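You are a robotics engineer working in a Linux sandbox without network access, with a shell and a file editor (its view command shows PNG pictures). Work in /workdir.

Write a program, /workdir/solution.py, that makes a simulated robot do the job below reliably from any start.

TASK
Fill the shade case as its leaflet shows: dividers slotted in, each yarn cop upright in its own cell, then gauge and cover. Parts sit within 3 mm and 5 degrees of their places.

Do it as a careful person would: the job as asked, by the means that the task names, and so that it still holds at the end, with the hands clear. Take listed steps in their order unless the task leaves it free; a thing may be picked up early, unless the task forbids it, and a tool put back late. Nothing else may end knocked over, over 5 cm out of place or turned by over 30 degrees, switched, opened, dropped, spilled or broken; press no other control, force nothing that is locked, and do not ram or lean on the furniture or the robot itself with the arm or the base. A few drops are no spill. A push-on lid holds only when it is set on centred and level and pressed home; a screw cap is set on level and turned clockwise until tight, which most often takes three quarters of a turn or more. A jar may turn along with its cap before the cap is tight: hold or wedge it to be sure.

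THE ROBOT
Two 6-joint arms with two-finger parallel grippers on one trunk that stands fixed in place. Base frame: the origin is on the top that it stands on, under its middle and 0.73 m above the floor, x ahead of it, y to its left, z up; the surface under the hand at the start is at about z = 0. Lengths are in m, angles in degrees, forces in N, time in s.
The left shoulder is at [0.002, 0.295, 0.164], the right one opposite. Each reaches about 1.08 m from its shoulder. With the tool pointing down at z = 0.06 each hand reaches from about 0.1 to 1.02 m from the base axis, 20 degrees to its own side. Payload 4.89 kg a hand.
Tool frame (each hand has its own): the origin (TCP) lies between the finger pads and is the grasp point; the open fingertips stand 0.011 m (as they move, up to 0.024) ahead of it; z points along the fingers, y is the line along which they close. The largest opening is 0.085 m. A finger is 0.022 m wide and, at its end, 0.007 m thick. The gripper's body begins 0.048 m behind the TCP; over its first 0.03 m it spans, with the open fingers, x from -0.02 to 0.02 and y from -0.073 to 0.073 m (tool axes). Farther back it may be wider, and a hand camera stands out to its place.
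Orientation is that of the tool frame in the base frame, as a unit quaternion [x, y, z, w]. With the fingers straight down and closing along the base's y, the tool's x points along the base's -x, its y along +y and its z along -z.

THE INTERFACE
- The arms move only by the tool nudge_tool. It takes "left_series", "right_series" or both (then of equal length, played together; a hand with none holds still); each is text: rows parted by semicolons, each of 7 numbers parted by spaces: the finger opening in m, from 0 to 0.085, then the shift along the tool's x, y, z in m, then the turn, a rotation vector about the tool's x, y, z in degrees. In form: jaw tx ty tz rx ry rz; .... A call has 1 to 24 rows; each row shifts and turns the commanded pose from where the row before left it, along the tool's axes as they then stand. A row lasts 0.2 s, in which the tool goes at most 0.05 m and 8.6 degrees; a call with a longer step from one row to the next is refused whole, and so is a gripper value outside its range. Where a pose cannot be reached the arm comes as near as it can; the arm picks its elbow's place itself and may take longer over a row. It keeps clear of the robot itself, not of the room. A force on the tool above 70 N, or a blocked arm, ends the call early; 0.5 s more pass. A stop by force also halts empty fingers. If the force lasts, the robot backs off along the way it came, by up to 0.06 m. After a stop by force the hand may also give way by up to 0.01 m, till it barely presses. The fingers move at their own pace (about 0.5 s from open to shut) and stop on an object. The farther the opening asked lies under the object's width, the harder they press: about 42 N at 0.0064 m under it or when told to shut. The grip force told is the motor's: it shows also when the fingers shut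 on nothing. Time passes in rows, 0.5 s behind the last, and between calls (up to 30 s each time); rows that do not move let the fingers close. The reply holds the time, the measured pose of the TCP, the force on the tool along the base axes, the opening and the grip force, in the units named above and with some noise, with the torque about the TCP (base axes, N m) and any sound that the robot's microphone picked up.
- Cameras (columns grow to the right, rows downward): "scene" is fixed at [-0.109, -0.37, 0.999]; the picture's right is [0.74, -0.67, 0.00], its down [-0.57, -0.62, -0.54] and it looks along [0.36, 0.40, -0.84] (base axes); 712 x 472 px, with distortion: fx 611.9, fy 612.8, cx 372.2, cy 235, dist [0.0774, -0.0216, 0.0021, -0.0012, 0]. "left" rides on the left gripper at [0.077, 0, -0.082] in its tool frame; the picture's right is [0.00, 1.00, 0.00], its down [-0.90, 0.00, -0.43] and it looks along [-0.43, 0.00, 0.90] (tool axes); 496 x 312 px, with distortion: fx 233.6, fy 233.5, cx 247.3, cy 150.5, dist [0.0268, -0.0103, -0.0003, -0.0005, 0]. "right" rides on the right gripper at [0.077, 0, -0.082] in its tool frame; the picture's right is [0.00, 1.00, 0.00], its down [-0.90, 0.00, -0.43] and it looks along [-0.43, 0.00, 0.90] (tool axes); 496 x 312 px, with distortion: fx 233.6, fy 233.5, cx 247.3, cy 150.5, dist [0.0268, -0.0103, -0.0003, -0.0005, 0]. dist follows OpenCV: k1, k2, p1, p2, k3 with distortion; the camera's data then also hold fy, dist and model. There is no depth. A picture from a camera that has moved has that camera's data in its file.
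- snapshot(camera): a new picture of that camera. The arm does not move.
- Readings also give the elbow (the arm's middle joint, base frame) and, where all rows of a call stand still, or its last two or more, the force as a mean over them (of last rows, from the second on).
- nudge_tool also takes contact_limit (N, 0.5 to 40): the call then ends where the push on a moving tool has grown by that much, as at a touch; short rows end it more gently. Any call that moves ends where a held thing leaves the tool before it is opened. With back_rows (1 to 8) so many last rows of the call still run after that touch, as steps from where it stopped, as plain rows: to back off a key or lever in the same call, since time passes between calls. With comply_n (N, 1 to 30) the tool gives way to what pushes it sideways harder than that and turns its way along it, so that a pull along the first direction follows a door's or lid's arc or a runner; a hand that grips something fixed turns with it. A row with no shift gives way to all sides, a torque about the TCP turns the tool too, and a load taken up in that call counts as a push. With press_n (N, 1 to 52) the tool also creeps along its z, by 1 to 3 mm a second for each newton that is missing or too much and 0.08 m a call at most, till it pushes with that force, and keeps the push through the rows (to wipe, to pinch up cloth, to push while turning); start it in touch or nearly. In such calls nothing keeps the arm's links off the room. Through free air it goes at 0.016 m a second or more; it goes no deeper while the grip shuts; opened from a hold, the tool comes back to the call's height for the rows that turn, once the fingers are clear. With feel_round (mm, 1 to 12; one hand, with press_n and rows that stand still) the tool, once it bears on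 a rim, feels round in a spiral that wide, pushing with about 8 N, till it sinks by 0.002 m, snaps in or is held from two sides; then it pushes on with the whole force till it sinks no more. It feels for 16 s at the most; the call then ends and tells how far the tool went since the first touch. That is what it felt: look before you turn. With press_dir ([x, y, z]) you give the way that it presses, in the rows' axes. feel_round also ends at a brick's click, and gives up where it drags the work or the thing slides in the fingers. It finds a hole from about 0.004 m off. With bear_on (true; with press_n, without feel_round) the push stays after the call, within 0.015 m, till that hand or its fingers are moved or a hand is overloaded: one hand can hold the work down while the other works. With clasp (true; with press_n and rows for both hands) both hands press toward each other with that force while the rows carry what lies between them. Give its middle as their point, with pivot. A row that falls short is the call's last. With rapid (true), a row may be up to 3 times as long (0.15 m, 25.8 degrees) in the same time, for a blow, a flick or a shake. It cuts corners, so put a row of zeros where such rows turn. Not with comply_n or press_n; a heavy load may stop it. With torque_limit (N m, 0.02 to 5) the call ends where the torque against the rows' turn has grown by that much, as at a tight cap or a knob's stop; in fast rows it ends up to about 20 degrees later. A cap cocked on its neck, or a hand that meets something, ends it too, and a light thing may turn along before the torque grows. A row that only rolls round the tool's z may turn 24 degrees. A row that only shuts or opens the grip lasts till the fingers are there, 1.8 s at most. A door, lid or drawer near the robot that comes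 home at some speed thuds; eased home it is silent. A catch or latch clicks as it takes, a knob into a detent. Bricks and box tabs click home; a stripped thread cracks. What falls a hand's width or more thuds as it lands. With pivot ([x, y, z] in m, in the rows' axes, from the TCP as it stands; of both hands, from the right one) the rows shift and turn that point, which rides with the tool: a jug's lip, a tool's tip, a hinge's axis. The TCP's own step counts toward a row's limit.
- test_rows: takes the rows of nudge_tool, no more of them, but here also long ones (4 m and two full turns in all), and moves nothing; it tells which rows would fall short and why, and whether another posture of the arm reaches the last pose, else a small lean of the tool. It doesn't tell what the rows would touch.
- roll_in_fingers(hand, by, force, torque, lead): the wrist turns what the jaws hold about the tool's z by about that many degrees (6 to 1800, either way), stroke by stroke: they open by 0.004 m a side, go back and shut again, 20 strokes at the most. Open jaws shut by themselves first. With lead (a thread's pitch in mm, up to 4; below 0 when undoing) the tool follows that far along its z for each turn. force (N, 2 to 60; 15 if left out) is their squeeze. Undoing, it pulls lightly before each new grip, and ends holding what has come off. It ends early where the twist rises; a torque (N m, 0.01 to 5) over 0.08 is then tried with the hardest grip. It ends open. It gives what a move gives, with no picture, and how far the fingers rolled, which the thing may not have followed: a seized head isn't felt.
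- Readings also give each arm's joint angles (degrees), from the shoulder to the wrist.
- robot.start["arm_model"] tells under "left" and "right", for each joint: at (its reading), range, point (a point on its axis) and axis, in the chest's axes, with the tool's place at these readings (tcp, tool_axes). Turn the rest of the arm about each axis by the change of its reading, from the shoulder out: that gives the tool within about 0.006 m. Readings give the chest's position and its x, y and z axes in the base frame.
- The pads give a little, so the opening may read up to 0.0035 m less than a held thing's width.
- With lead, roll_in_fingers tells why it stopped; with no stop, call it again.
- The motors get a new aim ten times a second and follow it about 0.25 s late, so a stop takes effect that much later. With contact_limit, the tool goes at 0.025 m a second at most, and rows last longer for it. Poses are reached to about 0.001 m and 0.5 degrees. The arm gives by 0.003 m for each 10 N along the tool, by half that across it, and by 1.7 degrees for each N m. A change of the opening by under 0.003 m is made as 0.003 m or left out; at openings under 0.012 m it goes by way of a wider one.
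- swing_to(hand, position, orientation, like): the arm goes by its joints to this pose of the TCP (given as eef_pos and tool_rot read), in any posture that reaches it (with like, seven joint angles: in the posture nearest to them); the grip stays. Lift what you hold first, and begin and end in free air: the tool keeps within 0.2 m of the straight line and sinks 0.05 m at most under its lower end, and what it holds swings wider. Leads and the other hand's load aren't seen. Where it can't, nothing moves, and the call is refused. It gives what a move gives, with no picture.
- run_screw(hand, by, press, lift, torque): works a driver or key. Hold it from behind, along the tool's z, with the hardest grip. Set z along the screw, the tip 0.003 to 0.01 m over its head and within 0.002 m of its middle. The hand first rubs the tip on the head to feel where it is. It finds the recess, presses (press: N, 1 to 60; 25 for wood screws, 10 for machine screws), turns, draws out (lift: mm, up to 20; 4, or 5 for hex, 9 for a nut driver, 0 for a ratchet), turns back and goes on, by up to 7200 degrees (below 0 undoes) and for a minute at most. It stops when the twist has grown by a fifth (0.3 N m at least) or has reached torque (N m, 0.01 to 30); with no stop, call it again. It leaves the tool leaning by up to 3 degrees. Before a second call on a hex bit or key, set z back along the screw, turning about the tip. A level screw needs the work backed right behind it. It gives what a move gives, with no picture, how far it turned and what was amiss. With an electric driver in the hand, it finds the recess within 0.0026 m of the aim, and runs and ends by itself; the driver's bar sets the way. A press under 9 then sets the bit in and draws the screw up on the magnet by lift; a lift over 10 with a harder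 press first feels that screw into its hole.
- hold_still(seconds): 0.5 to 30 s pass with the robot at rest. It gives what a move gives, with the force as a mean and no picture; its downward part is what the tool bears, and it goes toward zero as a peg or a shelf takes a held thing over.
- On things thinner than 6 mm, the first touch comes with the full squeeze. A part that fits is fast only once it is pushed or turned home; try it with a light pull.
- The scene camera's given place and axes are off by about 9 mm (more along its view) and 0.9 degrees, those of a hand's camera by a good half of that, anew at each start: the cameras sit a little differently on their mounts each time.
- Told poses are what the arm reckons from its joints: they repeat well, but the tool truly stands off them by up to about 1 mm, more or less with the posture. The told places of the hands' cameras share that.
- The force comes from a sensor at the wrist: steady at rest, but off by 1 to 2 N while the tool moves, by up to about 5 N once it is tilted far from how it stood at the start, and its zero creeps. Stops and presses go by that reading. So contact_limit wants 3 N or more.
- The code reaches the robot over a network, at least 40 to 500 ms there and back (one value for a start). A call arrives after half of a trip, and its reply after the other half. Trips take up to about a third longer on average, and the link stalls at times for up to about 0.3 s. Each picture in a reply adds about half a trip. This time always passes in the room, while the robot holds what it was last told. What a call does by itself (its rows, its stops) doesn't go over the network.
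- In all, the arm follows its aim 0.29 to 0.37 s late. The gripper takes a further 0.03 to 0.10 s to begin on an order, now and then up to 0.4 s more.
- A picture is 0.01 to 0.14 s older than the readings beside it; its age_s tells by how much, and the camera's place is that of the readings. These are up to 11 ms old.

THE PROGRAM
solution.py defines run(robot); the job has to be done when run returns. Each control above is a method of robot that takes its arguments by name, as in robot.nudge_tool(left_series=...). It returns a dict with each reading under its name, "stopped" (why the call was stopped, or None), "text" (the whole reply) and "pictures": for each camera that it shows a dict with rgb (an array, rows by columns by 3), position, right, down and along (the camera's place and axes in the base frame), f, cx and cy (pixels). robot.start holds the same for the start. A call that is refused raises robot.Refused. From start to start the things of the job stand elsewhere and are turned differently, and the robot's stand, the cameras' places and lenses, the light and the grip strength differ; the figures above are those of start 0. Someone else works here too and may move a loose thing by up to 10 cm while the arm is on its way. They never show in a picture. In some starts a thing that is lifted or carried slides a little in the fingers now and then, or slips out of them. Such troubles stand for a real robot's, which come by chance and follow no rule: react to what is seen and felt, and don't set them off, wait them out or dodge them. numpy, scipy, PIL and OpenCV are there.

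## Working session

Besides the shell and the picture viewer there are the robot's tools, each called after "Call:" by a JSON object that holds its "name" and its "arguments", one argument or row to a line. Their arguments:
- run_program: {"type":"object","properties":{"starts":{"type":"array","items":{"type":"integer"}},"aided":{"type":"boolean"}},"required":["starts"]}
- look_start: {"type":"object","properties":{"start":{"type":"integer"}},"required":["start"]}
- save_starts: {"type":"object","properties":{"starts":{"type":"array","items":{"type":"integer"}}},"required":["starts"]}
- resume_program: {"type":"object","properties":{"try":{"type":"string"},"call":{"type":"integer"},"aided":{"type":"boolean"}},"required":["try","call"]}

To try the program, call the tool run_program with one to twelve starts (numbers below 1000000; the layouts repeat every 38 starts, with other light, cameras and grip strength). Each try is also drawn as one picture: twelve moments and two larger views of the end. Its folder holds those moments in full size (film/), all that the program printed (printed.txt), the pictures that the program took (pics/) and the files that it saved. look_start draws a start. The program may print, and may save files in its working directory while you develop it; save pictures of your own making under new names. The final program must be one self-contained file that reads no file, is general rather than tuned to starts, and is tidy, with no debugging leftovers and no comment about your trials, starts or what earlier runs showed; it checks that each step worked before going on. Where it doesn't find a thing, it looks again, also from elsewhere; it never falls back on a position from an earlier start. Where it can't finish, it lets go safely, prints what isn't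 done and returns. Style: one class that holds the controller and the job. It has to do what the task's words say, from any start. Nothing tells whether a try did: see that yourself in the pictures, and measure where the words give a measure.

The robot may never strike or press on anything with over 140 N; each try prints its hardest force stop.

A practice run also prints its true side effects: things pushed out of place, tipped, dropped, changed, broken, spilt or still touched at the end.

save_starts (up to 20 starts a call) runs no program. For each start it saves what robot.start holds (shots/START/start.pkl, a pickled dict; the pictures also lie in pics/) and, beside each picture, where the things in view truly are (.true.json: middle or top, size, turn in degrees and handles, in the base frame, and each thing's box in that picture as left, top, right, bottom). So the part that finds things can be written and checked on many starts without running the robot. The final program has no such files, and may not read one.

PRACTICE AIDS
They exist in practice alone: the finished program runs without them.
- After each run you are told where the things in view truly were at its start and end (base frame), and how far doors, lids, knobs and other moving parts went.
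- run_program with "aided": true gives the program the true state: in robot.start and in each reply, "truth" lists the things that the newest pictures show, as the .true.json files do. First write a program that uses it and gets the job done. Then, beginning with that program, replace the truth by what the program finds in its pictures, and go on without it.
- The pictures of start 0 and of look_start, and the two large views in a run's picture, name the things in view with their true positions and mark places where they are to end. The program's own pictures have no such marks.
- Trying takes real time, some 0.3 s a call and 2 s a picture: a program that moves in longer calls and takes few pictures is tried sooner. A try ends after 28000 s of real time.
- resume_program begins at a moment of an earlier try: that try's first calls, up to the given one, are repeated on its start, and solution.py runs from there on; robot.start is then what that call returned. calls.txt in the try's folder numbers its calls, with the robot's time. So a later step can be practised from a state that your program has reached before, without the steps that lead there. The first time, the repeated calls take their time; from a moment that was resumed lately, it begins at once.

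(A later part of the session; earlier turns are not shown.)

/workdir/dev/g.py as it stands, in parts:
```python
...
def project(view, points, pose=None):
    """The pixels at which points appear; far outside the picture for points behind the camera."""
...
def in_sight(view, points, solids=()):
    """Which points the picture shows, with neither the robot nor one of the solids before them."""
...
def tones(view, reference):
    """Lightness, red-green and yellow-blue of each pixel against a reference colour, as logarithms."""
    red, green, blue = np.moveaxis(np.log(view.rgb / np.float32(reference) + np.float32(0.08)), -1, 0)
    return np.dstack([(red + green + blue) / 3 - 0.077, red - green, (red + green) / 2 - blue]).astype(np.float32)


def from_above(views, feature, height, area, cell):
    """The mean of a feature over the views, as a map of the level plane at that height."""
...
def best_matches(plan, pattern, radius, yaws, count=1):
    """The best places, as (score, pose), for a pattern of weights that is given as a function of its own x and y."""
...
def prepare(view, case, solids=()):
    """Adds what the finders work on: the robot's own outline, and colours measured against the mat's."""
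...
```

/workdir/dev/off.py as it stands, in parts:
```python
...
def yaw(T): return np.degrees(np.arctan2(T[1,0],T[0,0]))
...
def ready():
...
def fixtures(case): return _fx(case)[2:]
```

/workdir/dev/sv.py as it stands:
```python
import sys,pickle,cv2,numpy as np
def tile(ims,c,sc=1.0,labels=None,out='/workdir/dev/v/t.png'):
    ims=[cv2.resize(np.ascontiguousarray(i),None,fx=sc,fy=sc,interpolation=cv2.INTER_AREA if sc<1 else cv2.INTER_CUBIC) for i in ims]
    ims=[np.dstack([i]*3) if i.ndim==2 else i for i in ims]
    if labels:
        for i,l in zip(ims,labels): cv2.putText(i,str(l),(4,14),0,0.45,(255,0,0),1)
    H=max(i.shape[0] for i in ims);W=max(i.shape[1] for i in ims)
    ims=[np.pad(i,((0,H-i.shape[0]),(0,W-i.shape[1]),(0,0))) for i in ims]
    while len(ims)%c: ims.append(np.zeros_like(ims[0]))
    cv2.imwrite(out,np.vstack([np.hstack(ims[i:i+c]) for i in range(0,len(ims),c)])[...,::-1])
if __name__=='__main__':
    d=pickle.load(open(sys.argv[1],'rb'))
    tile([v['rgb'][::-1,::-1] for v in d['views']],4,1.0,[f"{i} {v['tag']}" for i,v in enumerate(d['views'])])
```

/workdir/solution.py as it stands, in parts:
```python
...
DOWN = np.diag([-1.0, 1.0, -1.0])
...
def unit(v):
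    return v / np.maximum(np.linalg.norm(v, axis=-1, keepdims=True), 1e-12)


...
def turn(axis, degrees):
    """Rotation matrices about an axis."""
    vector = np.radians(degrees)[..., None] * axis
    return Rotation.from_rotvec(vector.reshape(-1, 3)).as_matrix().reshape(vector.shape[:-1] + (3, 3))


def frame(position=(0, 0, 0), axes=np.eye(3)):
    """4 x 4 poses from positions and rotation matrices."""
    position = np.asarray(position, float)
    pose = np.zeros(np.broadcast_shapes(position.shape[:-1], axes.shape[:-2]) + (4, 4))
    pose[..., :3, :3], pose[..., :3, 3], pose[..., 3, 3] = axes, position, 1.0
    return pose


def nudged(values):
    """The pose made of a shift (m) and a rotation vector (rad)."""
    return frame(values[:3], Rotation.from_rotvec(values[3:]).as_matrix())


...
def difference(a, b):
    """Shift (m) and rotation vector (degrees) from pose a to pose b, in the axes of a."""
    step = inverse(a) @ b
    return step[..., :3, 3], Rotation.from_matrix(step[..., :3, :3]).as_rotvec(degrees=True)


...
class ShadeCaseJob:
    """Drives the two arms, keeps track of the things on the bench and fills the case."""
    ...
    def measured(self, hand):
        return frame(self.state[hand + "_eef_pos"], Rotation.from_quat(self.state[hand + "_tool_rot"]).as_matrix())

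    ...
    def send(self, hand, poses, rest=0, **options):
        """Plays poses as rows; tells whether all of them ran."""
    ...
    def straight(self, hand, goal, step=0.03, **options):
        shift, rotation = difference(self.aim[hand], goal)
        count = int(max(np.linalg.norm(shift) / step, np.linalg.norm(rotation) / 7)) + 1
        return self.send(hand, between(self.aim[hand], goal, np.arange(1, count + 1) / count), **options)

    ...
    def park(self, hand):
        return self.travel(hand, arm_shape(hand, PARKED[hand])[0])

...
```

View /workdir/dev/v/t.png

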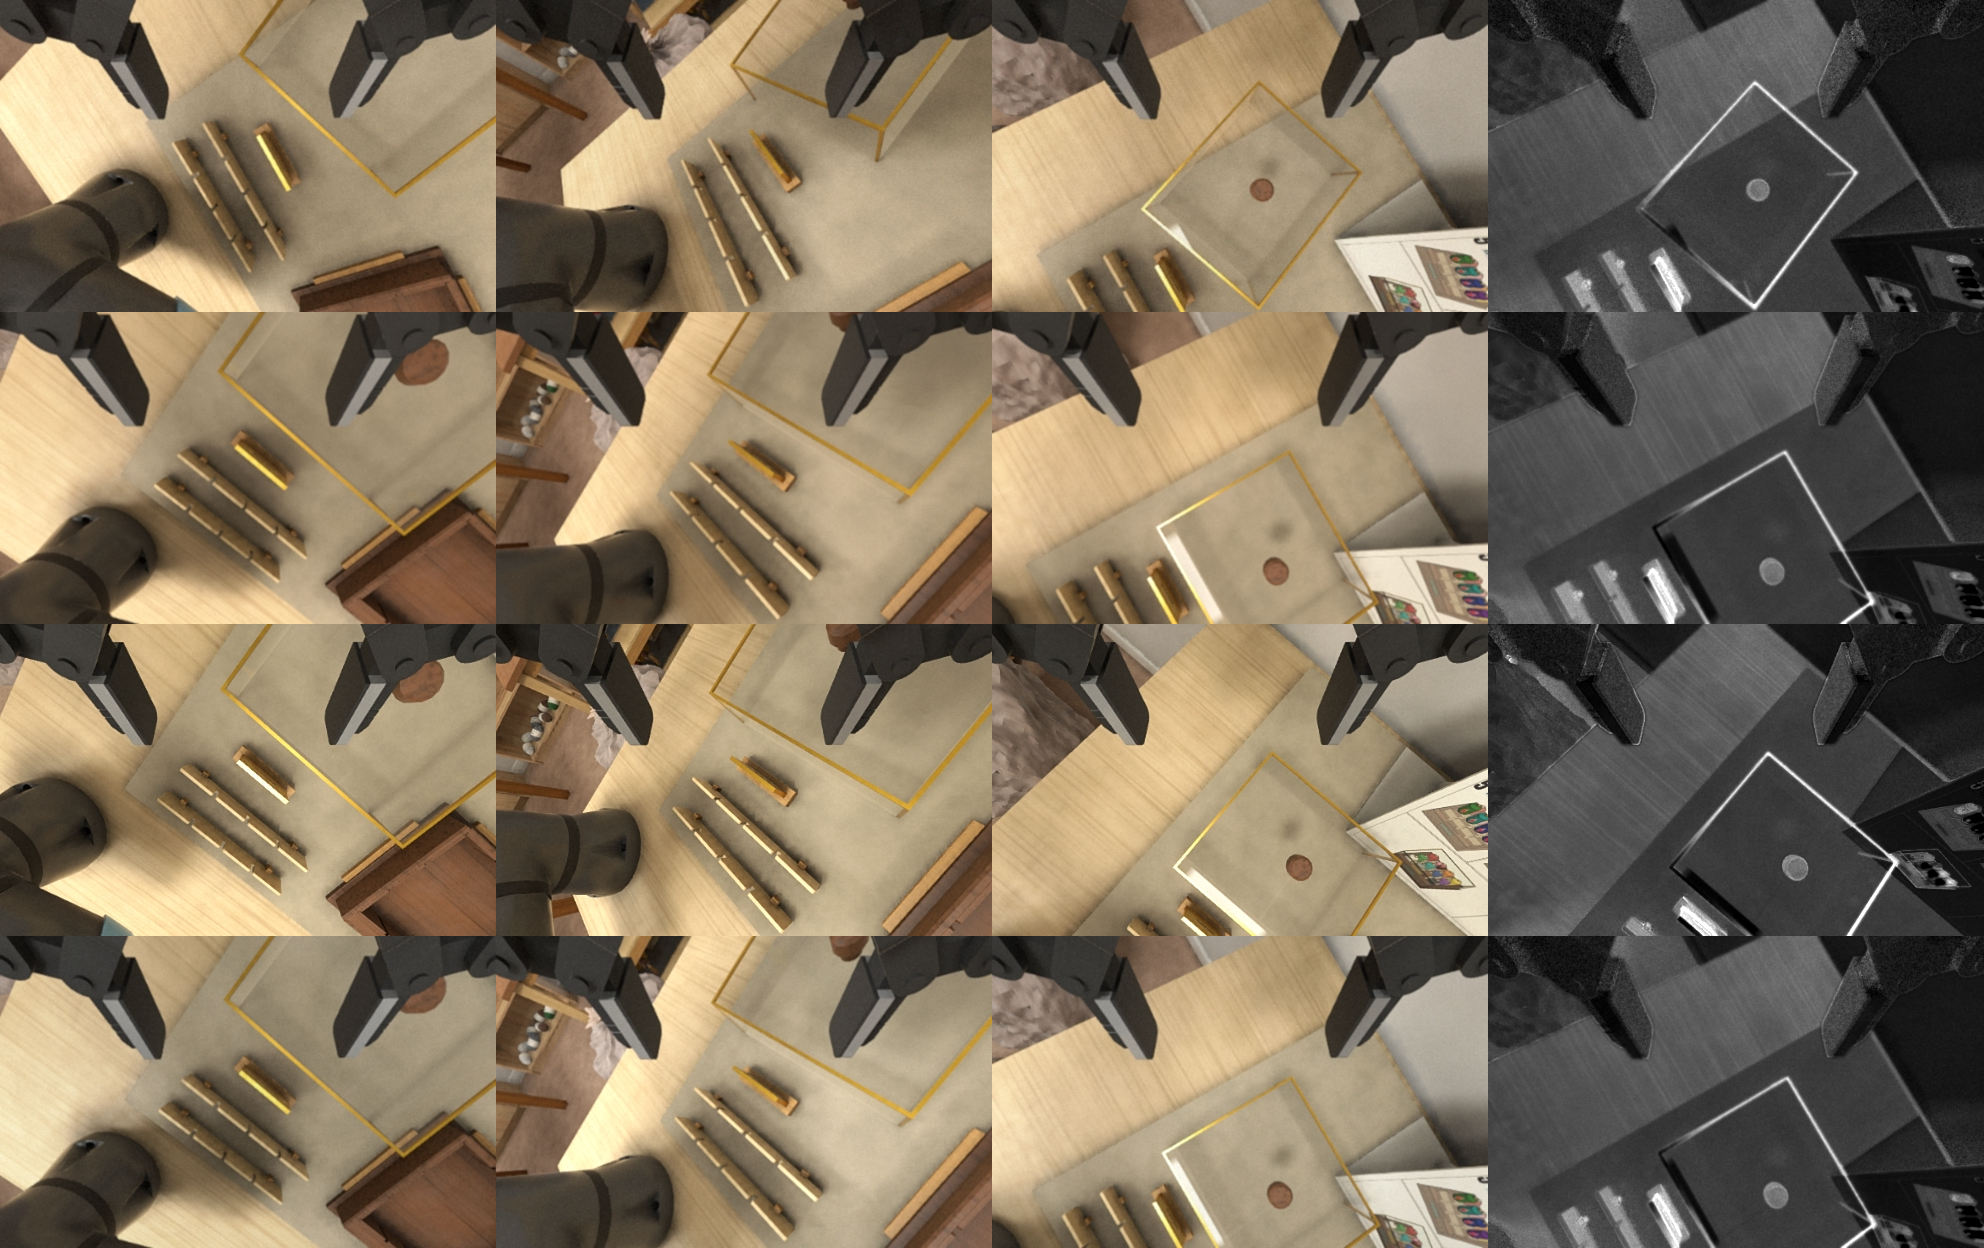

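```bash
cd /workdir/dev && cat > t_cov.py <<'E'
from off import *
D=ready(); ims=[]
for k in (3,7):
    d=D[k]; V=[v for v in d['views'] if v.hand=='left' or v.tag=='find']; C=d['C']
    for v in V: prepare(v,d['case'],fixtures(d['case']))
    def pat(x,y):
        b=np.maximum(x-.1095,y-.0925); return 1.*(abs(b)<.002)-1.*((abs(b)>.005)&(abs(b)<.009))
    for z in np.arange(.085,.105,.002):
        plan=from_above(V,lambda v:np.clip(v.tones[...,2],0,.6),z,(C[0]-.1,C[0]+.4,C[1]+.15,C[1]+.6),.002)
        s,p=best_matches(plan,pat,.15,[88,89,90,91,92,-1,0,1])[0]; print(z.round(3),round(s,3),(p[:3,3]-C)*1e3,yaw(p))
    for v in V:
        pass
d=D[3]; V=[v for v in d['views']]
for v in V:
    P=d['C']+(0.1144,.36,.1)
    prepare(v,None)
    if in_sight(v,P[None])[0]:
        x,y=np.int32(project(v,P)); r=45; ims.append(cv2.resize(np.pad(v.rgb,((r,r),(r,r),(0,0)))[y:y+2*r,x:x+2*r][::-1,::-1],None,fx=3,fy=3,interpolation=cv2.INTER_CUBIC))
tile(ims,6)
E
python t_cov.py; python - <<'E'
import json,glob
for f in sorted(glob.glob('/workdir/shots/*/pics/*.true.json')):
    for t in json.load(open(f))['things']:
        if 'cop' not in t['name'] and 'divider' not in t['name']: print(f.split('/')[3],{k:v for k,v in t.items() if k!='box'})
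E
```

```text
0.085 0.228 [114. 276.  85.] 89.99999999999999
0.087 0.268 [114. 274.  87.] 89.99999999999999
0.089 0.216 [114. 274.  89.] 89.99999999999999
0.091 0.15 [114. 274.  91.] 91.0
0.093 0.114 [114. 262.  93.] 91.0
0.095 0.104 [112. 264.  95.] 91.0
0.097 0.103 [112. 264.  97.] 91.0
0.099 0.089 [112. 262.  99.] 91.0
0.101 0.074 [112. 260. 101.] 89.99999999999999
0.103 0.079 [130. 272. 103.] 0.0
0.085 0.304 [116. 276.  85.] 89.99999999999999
0.087 0.339 [114. 274.  87.] 89.99999999999999
0.089 0.273 [114. 274.  89.] 89.99999999999999
0.091 0.173 [114. 274.  91.] 91.0
0.093 0.156 [114. 276.  93.] 91.0
0.095 0.145 [114. 264.  95.] 91.0
0.097 0.137 [112. 262.  97.] 91.0
0.099 0.121 [112. 262.  99.] 91.0
0.101 0.108 [112. 274. 101.] 92.0
0.103 0.102 [110. 274. 103.] 92.0
12 {'name': 'brass wraps gauge', 'centre': [0.33, 0.34, 0.032], 'size': [0.07, 0.005, 0.046], 'yaw': -90.0, 'tilt': 0, 'foot_top_z': [0.009, 0.055]}
12 {'name': 'brass wraps gauge', 'centre': [0.33, 0.34, 0.032], 'size': [0.07, 0.005, 0.046], 'yaw': -90.0, 'tilt': 0, 'foot_top_z': [0.009, 0.055]}
12 {'name': 'brass wraps gauge', 'centre': [0.33, 0.34, 0.032], 'size': [0.07, 0.005, 0.046], 'yaw': -90.0, 'tilt': 0, 'foot_top_z': [0.009, 0.055]}
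13 {'name': 'brass wraps gauge', 'centre': [0.28, 0.24, 0.032], 'size': [0.07, 0.005, 0.046], 'yaw': -90.0, 'tilt': 0, 'foot_top_z': [0.009, 0.055]}
13 {'name': 'brass wraps gauge', 'centre': [0.28, 0.24, 0.032], 'size': [0.07, 0.005, 0.046], 'yaw': -90.0, 'tilt': 0, 'foot_top_z': [0.009, 0.055]}
13 {'name': 'brass wraps gauge', 'centre': [0.28, 0.24, 0.032], 'size': [0.07, 0.005, 0.046], 'yaw': -90.0, 'tilt': 0, 'foot_top_z': [0.009, 0.055]}
26 {'name': 'brass wraps gauge', 'centre': [0.33, 0.34, 0.032], 'size': [0.07, 0.005, 0.046], 'yaw': -90.0, 'tilt': 0, 'foot_top_z': [0.009, 0.055]}
26 {'name': 'brass wraps gauge', 'centre': [0.33, 0.34, 0.032], 'size': [0.07, 0.005, 0.046], 'yaw': -90.0, 'tilt': 0, 'foot_top_z': [0.009, 0.055]}
26 {'name': 'brass wraps gauge', 'centre': [0.33, 0.34, 0.032], 'size': [0.07, 0.005, 0.046], 'yaw': -90.0, 'tilt': 0, 'foot_top_z': [0.009, 0.055]}
3 {'name': 'brass wraps gauge', 'centre': [0.33, 0.34, 0.032], 'size': [0.07, 0.005, 0.046], 'yaw': -90.0, 'tilt': 0, 'foot_top_z': [0.009, 0.055]}
3 {'name': 'brass wraps gauge', 'centre': [0.33, 0.34, 0.032], 'size': [0.07, 0.005, 0.046], 'yaw': -90.0, 'tilt': 0, 'foot_top_z': [0.009, 0.055]}
3 {'name': 'brass wraps gauge', 'centre': [0.33, 0.34, 0.032], 'size': [0.07, 0.005, 0.046], 'yaw': -90.0, 'tilt': 0, 'foot_top_z': [0.009, 0.055]}
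30 {'name': 'brass wraps gauge', 'centre': [0.33, 0.39, 0.032], 'size': [0.07, 0.005, 0.046], 'yaw': -90.0, 'tilt': 0, 'foot_top_z': [0.009, 0.055]}
30 {'name': 'clear case cover', 'centre': [0.474, 0.456, 0.062], 'size': [0.222, 0.188, 0.106], 'yaw': -107.0, 'tilt': 0, 'foot_top_z': [0.009, 0.115]}
30 {'name': 'brass wraps gauge', 'centre': [0.33, 0.39, 0.032], 'size': [0.07, 0.005, 0.046], 'yaw': -90.0, 'tilt': 0, 'foot_top_z': [0.009, 0.055]}
30 {'name': 'clear case cover', 'centre': [0.474, 0.456, 0.062], 'size': [0.222, 0.188, 0.106], 'yaw': -107.0, 'tilt': 0, 'foot_top_z': [0.009, 0.115]}
30 {'name': 'brass wraps gauge', 'centre': [0.33, 0.39, 0.032], 'size': [0.07, 0.005, 0.046], 'yaw': -90.0, 'tilt': 0, 'foot_top_z': [0.009, 0.055]}
30 {'name': 'clear case cover', 'centre': [0.474, 0.456, 0.062], 'size': [0.222, 0.188, 0.106], 'yaw': -107.0, 'tilt': 0, 'foot_top_z': [0.009, 0.115]}
```

View /workdir/dev/v/t.png

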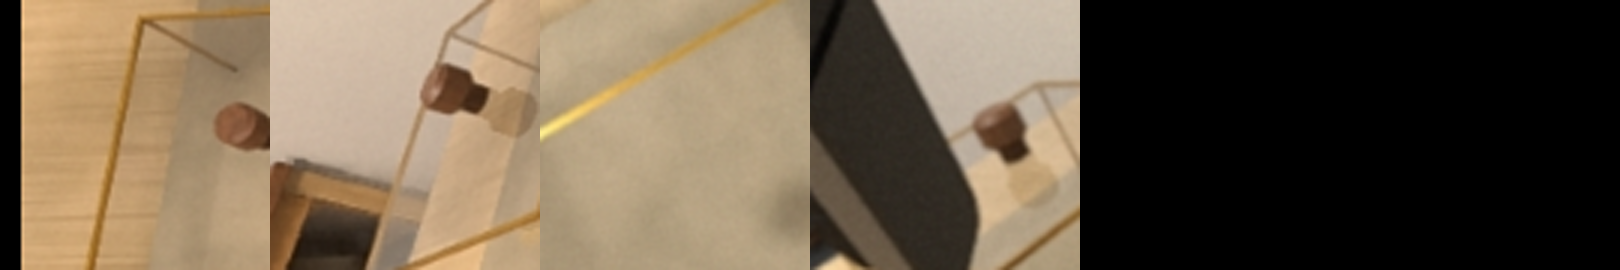

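```bash
cd /workdir && cat > dev/e_quant.py <<'E'

def run(robot):
    np.set_printoptions(suppress=True,precision=2,linewidth=200)
    j=ShadeCaseJob(robot); h='right'; j.park('left')
    j.straight(h,frame((0.42,0.0,0.16),DOWN@turn(Z,20)),rest=3)
    def rows(*r,**k):
        j.state=robot.nudge_tool(right_series='; '.join('0 '+' '.join(f'{x:.6f}' for x in q) for q in r),**k); return j.state
    z=[0]*6
    rows(z,z,z); P=j.measured(h)
    def rel(): a,b=difference(P,j.measured(h)); return np.r_[a*1e3,b]
    for name,st in (('x',[.0002,0,0,0,0,0]),('rz',[0,0,0,0,0,.1]),('ry',[0,0,0,0,.1,0])):
        P=j.measured(h); out=[]
        for i in range(8): rows(st); out.append(rel()[np.argmax(st)])
        print(name,'calls',np.array(out))
        P=j.measured(h); rows(*[st]*8); print(name,'rows',rel())
    for d in (.0004,.0007,.0011,.0015,.0033,.0107):
        P=j.measured(h); rows([0,d,0,0,0,0]); print(d,rel()[1].round(2),end=' | ')
    print()
    P=j.measured(h); rows(*[[.04,0,0,0,0,8]]*2,*[[0,0,0,0,0,0]]*0); P=j.measured(h)
    for i in range(3): rows(z); print('settle',rel())
    F=[rows(z,z)['right_wrist_force']+j.state['right_wrist_torque'] for i in range(6)]; print(np.std(F,0)*[1,1,1,100,100,100],np.mean(F,0))
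    j.aim[h]=j.measured(h); j.jaw[h]=0; j.straight(h,frame((0.36,0.09,0.06),DOWN),rest=2)
    for step,lim in ((.005,3),(.001,3),(.002,8)):
        rows(*[[0,0,step,0,0,0]]*24,contact_limit=lim); print(j.state['stopped'],j.measured(h)[2,3]*1e3,j.state['right_wrist_force'])
        rows(z,z); print(' rest',j.measured(h)[2,3]*1e3,j.state['right_wrist_force'])
        for k in range(3): rows([0,0,.001,0,0,0],z,z); print(' +1',j.measured(h)[2,3]*1e3,j.state['right_wrist_force'])
        rows([0,0,-.013,0,0,0],z,z); print(' -13',j.measured(h)[2,3]*1e3)
    print(j.state['text'][-700:])
E
cat src/*.py dev/e_quant.py > solution.py
```

```text
(no output)
```

Call:
{"name": "run_program", "arguments": {
  "starts": [0],
  "aided": true
}}

```text
start 0: the program ran to its end; ended at 83 s after 65 calls; force stops 0; side effects: none; picture: runs/013_start0/film.png
truly, at the start (base frame, m): long divider middle [0.225, 0.37, 0.026], turned -90.0 degrees; long divider middle [0.275, 0.37, 0.026], turned -90.0 degrees; short divider middle [0.42, -0.07, 0.026], turned 0.0 degrees; short divider middle [0.42, -0.11, 0.026], turned 0.0 degrees; short divider middle [0.42, -0.15, 0.026], turned 0.0 degrees; red yarn cop middle [0.402, -0.405, 0.018], turned -1.0 degrees; pink yarn cop middle [0.202, -0.013, 0.044], turned 88.0 degrees; orange yarn cop middle [0.491, -0.263, 0.044], turned -149.0 degrees; yellow yarn cop middle [0.434, -0.221, 0.044], turned -90.0 degrees; green yarn cop middle [0.28, -0.339, 0.044], turned 48.0 degrees; teal yarn cop middle [0.375, -0.276, 0.044], turned -100.0 degrees; blue yarn cop middle [0.296, -0.084, 0.044], turned 159.0 degrees; purple yarn cop middle [0.229, -0.272, 0.044], turned 177.0 degrees; white yarn cop middle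 [0.524, 0.003, 0.044], turned 31.0 degrees; grey yarn cop middle [0.298, -0.157, 0.044], turned -118.0 degrees; brown yarn cop middle [0.498, -0.203, 0.044], turned -12.0 degrees
truly, at the end (base frame, m): long divider middle [0.225, 0.37, 0.026], turned -90.0 degrees; long divider middle [0.275, 0.37, 0.026], turned -90.0 degrees; short divider middle [0.42, -0.07, 0.026], turned 0.0 degrees; short divider middle [0.42, -0.11, 0.026], turned 0.0 degrees; short divider middle [0.42, -0.15, 0.026], turned 0.0 degrees; red yarn cop middle [0.402, -0.405, 0.018], turned -1.0 degrees; orange yarn cop middle [0.491, -0.263, 0.044], turned -149.0 degrees; yellow yarn cop middle [0.434, -0.221, 0.044], turned -90.0 degrees; green yarn cop middle [0.28, -0.339, 0.044], turned 48.0 degrees; teal yarn cop middle [0.375, -0.276, 0.044], turned -100.0 degrees; purple yarn cop middle [0.229, -0.272, 0.044], turned 177.0 degrees; white yarn cop middle [0.524, 0.003, 0.044], turned 31.0 degrees; grey yarn cop middle [0.298, -0.157, 0.044], turned -118.0 degrees; brown yarn cop middle [0.498, -0.203, 0.044], turned -12.0 degrees; black yarn cop middle [0.505, -0.394, 0.018], turned -1.0 degrees; brass wraps gauge middle [0.33, 0.39, 0.032], turned -90.0 degrees
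x calls [0.   0.03 0.   0.   0.   1.22 1.19 1.19]
x rows [ 1.24 -0.98  0.3   0.    0.    0.  ]
rz calls [0.   0.   0.   0.58 0.47 0.47 0.47 0.47]
rz rows [-0.09  0.04 -0.    0.    0.    1.06]
ry calls [0.   0.   0.49 0.49 0.49 0.49 0.49 0.49]
ry rows [-0.32  0.02 -0.    0.1   1.15  0.  ]
0.0004 -0.04 | 0.0007 0.89 | 0.0011 1.54 | 0.0015 0.91 | 0.0033 3.23 | 0.0107 10.76 | 
settle [-0.36  0.03 -0.01 -0.07  0.15 -0.  ]
settle [-0.36  0.03  0.09  0.04  0.11 -0.  ]
settle [-0.36  0.03 -0.01 -0.07  0.15 -0.  ]
[0.07 0.07 0.07 0.69 0.94 0.5 ] [-0.27  0.22 -0.38 -0.02 -0.03  0.01]
stopped in row 6 (right hand): the force on the tool changed by as much as was asked; the commanded pose now lies on the row's line, as far along as the tool got 40.9 [-0.4, 0.7, 1.0]
 rest 40.9 [-0.7, 0.5, 0.6]
 +1 40.9 [-1.2, -0.1, 2.8]
 +1 40.800000000000004 [-1.6, -0.9, 5.3]
 +1 40.800000000000004 [-2.2, -1.3, 8.0]
 -13 50.9
stopped in row 12 (right hand): the force on the tool changed by as much as was asked; the commanded pose now lies on the row's line, as far along as the tool got 40.800000000000004 [-1.0, 0.2, 0.7]
 rest 40.800000000000004 [-0.8, 0.4, 0.6]
 +1 40.800000000000004 [-1.3, -0.1, 3.1]
 +1 40.7 [-1.4, -0.9, 5.8]
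 +1 40.7 [-2.1, -1.5, 8.4]
 -13 50.7
stopped in row 8 (right hand): the force on the tool changed by as much as was asked; the commanded pose now lies on the row's line, as far along as the tool got 40.9 [-0.3, 0.7, 1.6]
 rest 40.9 [-0.5, 0.5, 1.1]
 +1 40.9 [-1.0, 0.0, 3.4]
 +1 40.800000000000004 [-1.5, -0.7, 5.8]
 +1 40.800000000000004 [-1.9, -1.2, 8.2]
 -13 50.7
, 0.69]
left_wrist_torque: [0.04, 0.02, -0.01]
left_width: 0.0853
left_finger_force: 0.0
left_joint angles: [-20.0, -24.9, 0.0, 114.9, 90.0, 90.0, -0.1]
left_elbow: [-0.106, 0.3521, 0.5501]
right_eef_pos: [0.3603, 0.0902, 0.0507]
right_tool_rot: [-0.001, 1.0, 0.0, 0.002]
right_wrist_force: [-0.4, 0.2, -0.5]
right_mean force: [-0.78, 0.06, -0.24]
right_wrist_torque: [-0.02, -0.07, 0.0]
right_width: 0.0
right_finger_force: 33.6
right_joint angles: [46.5, 25.0, 0.0, 105.9, 131.1, 90.1, 46.4]
right_elbow: [0.1789, -0.285, 0.549]
right joints allow a turn about the tool's z of: [120.0, -220.0]
chest position: [0.0001, 0.0001, 0.1639]
chest axes: [[1.0, 0.0, 0.0], [0.0, 1.0, 0.0], [0.0, 0.0, 1.0]]
```

```bash
cd /workdir && cat > dev/e_quant.py <<'E'

def run(robot):
    np.set_printoptions(suppress=True,precision=2,linewidth=200)
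    j=ShadeCaseJob(robot); h='right'; j.park('left'); j.jaw[h]=0
    P=frame((0.36,0.09,0.13),DOWN); rng=np.random.default_rng(1)
    j.straight(h,P,rest=3)
    import pickle; log=[]
    for d,a in ((.001,0),(.002,0),(.004,0),(.008,0),(.02,0),(.004,1),(.004,3),(.0,3)):
        E=[]
        for i in range(6):
            G=P@nudged(np.r_[rng.uniform(-.002,.002,3),rng.uniform(-.01,.01,3)])
            j.send(h,np.array([G@nudged(np.r_[unit(rng.normal(size=3))*d,unit(rng.normal(size=3))*np.radians(a)])]*2+[G]),rest=1)
            s,r=difference(G,j.measured(h)); E.append(np.r_[s*1e3,r]); log.append((G,j.measured(h),j.state['right_joint angles']))
        print(d,a,np.mean(E,0),np.std(E,0))
    pickle.dump(log,open('q.pkl','wb'))
E
cat src/*.py dev/e_quant.py > solution.py
```

```text
(no output)
```

Call:
{"name": "run_program", "arguments": {
  "starts": [0],
  "aided": true
}}

```text
start 0: the program ran to its end; ended at 81 s after 50 calls; force stops 0; side effects: none; picture: runs/014_start0/film.png
truly, at the start (base frame, m): long divider middle [0.225, 0.37, 0.026], turned -90.0 degrees; long divider middle [0.275, 0.37, 0.026], turned -90.0 degrees; short divider middle [0.42, -0.07, 0.026], turned 0.0 degrees; short divider middle [0.42, -0.11, 0.026], turned 0.0 degrees; short divider middle [0.42, -0.15, 0.026], turned 0.0 degrees; red yarn cop middle [0.402, -0.405, 0.018], turned -1.0 degrees; pink yarn cop middle [0.202, -0.013, 0.044], turned 88.0 degrees; orange yarn cop middle [0.491, -0.263, 0.044], turned -149.0 degrees; yellow yarn cop middle [0.434, -0.221, 0.044], turned -90.0 degrees; green yarn cop middle [0.28, -0.339, 0.044], turned 48.0 degrees; teal yarn cop middle [0.375, -0.276, 0.044], turned -100.0 degrees; blue yarn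 cop middle [0.296, -0.084, 0.044], turned 159.0 degrees; purple yarn cop middle [0.229, -0.272, 0.044], turned 177.0 degrees; white yarn cop middle [0.524, 0.003, 0.044], turned 31.0 degrees; grey yarn cop middle [0.298, -0.157, 0.044], turned -118.0 degrees; brown yarn cop middle [0.498, -0.203, 0.044], turned -12.0 degrees
truly, at the end (base frame, m): long divider middle [0.225, 0.37, 0.026], turned -90.0 degrees; long divider middle [0.275, 0.37, 0.026], turned -90.0 degrees; short divider middle [0.42, -0.07, 0.026], turned 0.0 degrees; short divider middle [0.42, -0.11, 0.026], turned 0.0 degrees; short divider middle [0.42, -0.15, 0.026], turned 0.0 degrees; red yarn cop middle [0.402, -0.405, 0.018], turned -1.0 degrees; orange yarn cop middle [0.491, -0.263, 0.044], turned -149.0 degrees; yellow yarn cop middle [0.434, -0.221, 0.044], turned -90.0 degrees; green yarn cop middle [0.28, -0.339, 0.044], turned 48.0 degrees; blue yarn cop middle [0.296, -0.084, 0.044], turned 159.0 degrees; purple yarn cop middle [0.229, -0.272, 0.044], turned 177.0 degrees; white yarn cop middle [0.524, 0.003, 0.044], turned 31.0 degrees; brown yarn cop middle [0.498, -0.203, 0.044], turned -12.0 degrees; black yarn cop middle [0.505, -0.394, 0.018], turned -1.0 degrees; brass wraps gauge middle [0.33, 0.39, 0.032], turned -90.0 degrees; clear case cover middle [0.493, 0.443, 0.062], turned -162.0 degrees
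0.001 0 [ 0.36  0.07 -0.52 -0.01 -0.07  0.09] [0.13 0.34 0.31 0.09 0.15 0.1 ]
0.002 0 [ 0.41 -0.22 -0.58 -0.06 -0.06  0.02] [0.37 0.13 0.29 0.15 0.16 0.17]
0.004 0 [ 0.2  -0.42 -0.55 -0.07 -0.01  0.  ] [0.19 0.23 0.22 0.13 0.16 0.1 ]
0.008 0 [ 0.2  -0.06 -0.67  0.03 -0.03 -0.01] [0.21 0.17 0.32 0.11 0.09 0.19]
0.02 0 [ 0.29 -0.23 -0.66 -0.12  0.01 -0.05] [0.34 0.28 0.26 0.11 0.22 0.15]
0.004 1 [ 0.24  0.06 -0.8  -0.18  0.13 -0.04] [0.37 0.24 0.16 0.11 0.12 0.2 ]
0.004 3 [-0.05 -0.22 -1.14 -0.07  0.02  0.02] [0.28 0.25 0.15 0.1  0.11 0.13]
0.0 3 [ 0.01 -0.09 -0.89 -0.05  0.02 -0.  ] [0.23 0.18 0.27 0.1  0.12 0.11]
```

```bash
cd /workdir/dev && python - <<'E'
from off import *
L=pickle.load(open('/workdir/runs/014_start0/q.pkl','rb'))
M=np.array([m[:3,3] for g,m,j in L])*1e3; G=np.array([g[:3,3] for g,m,j in L])*1e3
for k in range(3): print(np.sort(M[:,k]).round(1).tolist())
print((M-G)[:,2])
R=np.array([Rotation.from_matrix(m[:3,:3]@DOWN.T).as_rotvec(degrees=True) for g,m,j in L])
for k in range(3): print(np.unique(R[:,k].round(1),return_counts=True))
E
```

```text
[357.2, 357.5, 357.5, 357.9, 357.9, 358.3, 358.3, 358.4, 358.4, 358.5, 358.6, 358.8, 358.9, 359.1, 359.1, 359.3, 359.4, 359.4, 359.4, 359.7, 359.8, 359.8, 359.8, 359.8, 359.8, 360.2, 360.3, 360.5, 360.5, 360.5, 360.7, 360.7, 360.8, 360.8, 360.9, 361.0, 361.1, 361.2, 361.2, 361.3, 361.3, 361.4, 361.6, 361.7, 361.7, 361.8, 362.0, 362.0]
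[88.0, 88.0, 88.1, 88.1, 88.3, 88.4, 88.5, 88.5, 88.6, 88.8, 88.9, 88.9, 88.9, 89.1, 89.2, 89.2, 89.2, 89.3, 89.4, 89.5, 89.8, 90.1, 90.1, 90.1, 90.2, 90.3, 90.3, 90.3, 90.4, 90.4, 90.5, 90.5, 90.6, 90.8, 90.9, 91.0, 91.0, 91.1, 91.1, 91.4, 91.4, 91.4, 91.5, 91.6, 91.6, 91.7, 91.7, 91.9]
[128.9, 129.0, 129.1, 129.5, 129.5, 129.5, 129.8, 129.8, 129.8, 129.8, 129.9, 129.9, 130.0, 130.0, 130.1, 130.2, 130.2, 130.2, 130.3, 130.3, 130.7, 130.7, 130.9, 131.0, 131.0, 131.1, 131.1, 131.1, 131.3, 131.4, 131.5, 131.5, 131.5, 131.6, 131.6, 131.8, 131.9, 132.0, 132.1, 132.2, 132.2, 132.3, 132.3, 132.4, 132.5, 132.8, 132.8, 132.8]
[0.38 0.31 0.06 0.74 1.03 0.58 0.16 1.1  0.62 0.53 0.41 0.66 0.68 0.56 0.37 0.87 0.19 0.63 0.23 0.8  1.04 0.28 1.01 0.67 0.86 0.4  0.54 1.12 0.41 0.61 0.86 0.96 0.5  0.75 0.95 0.75 1.19 1.18 1.08
 1.41 0.92 1.04 0.78 0.75 0.91 1.45 0.6  0.84]
(array([-0.5, -0.3, -0.2, -0.1,  0. ,  0.1,  0.2,  0.3,  0.5,  0.6,  0.7]), array([ 5,  3,  4,  4,  1,  5, 11,  3,  8,  2,  2]))
(array([-0.8, -0.6, -0.3, -0.2, -0.1,  0. ,  0.1,  0.3,  0.5,  0.6,  0.8]), array([ 1,  1, 14,  4,  2,  6,  8,  7,  3,  1,  1]))
(array([-0.7, -0.6, -0.5, -0.3, -0.2, -0.1,  0. ,  0.3,  0.5,  0.6]), array([ 1,  2,  6,  1,  5,  4, 12, 10,  5,  2]))
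```

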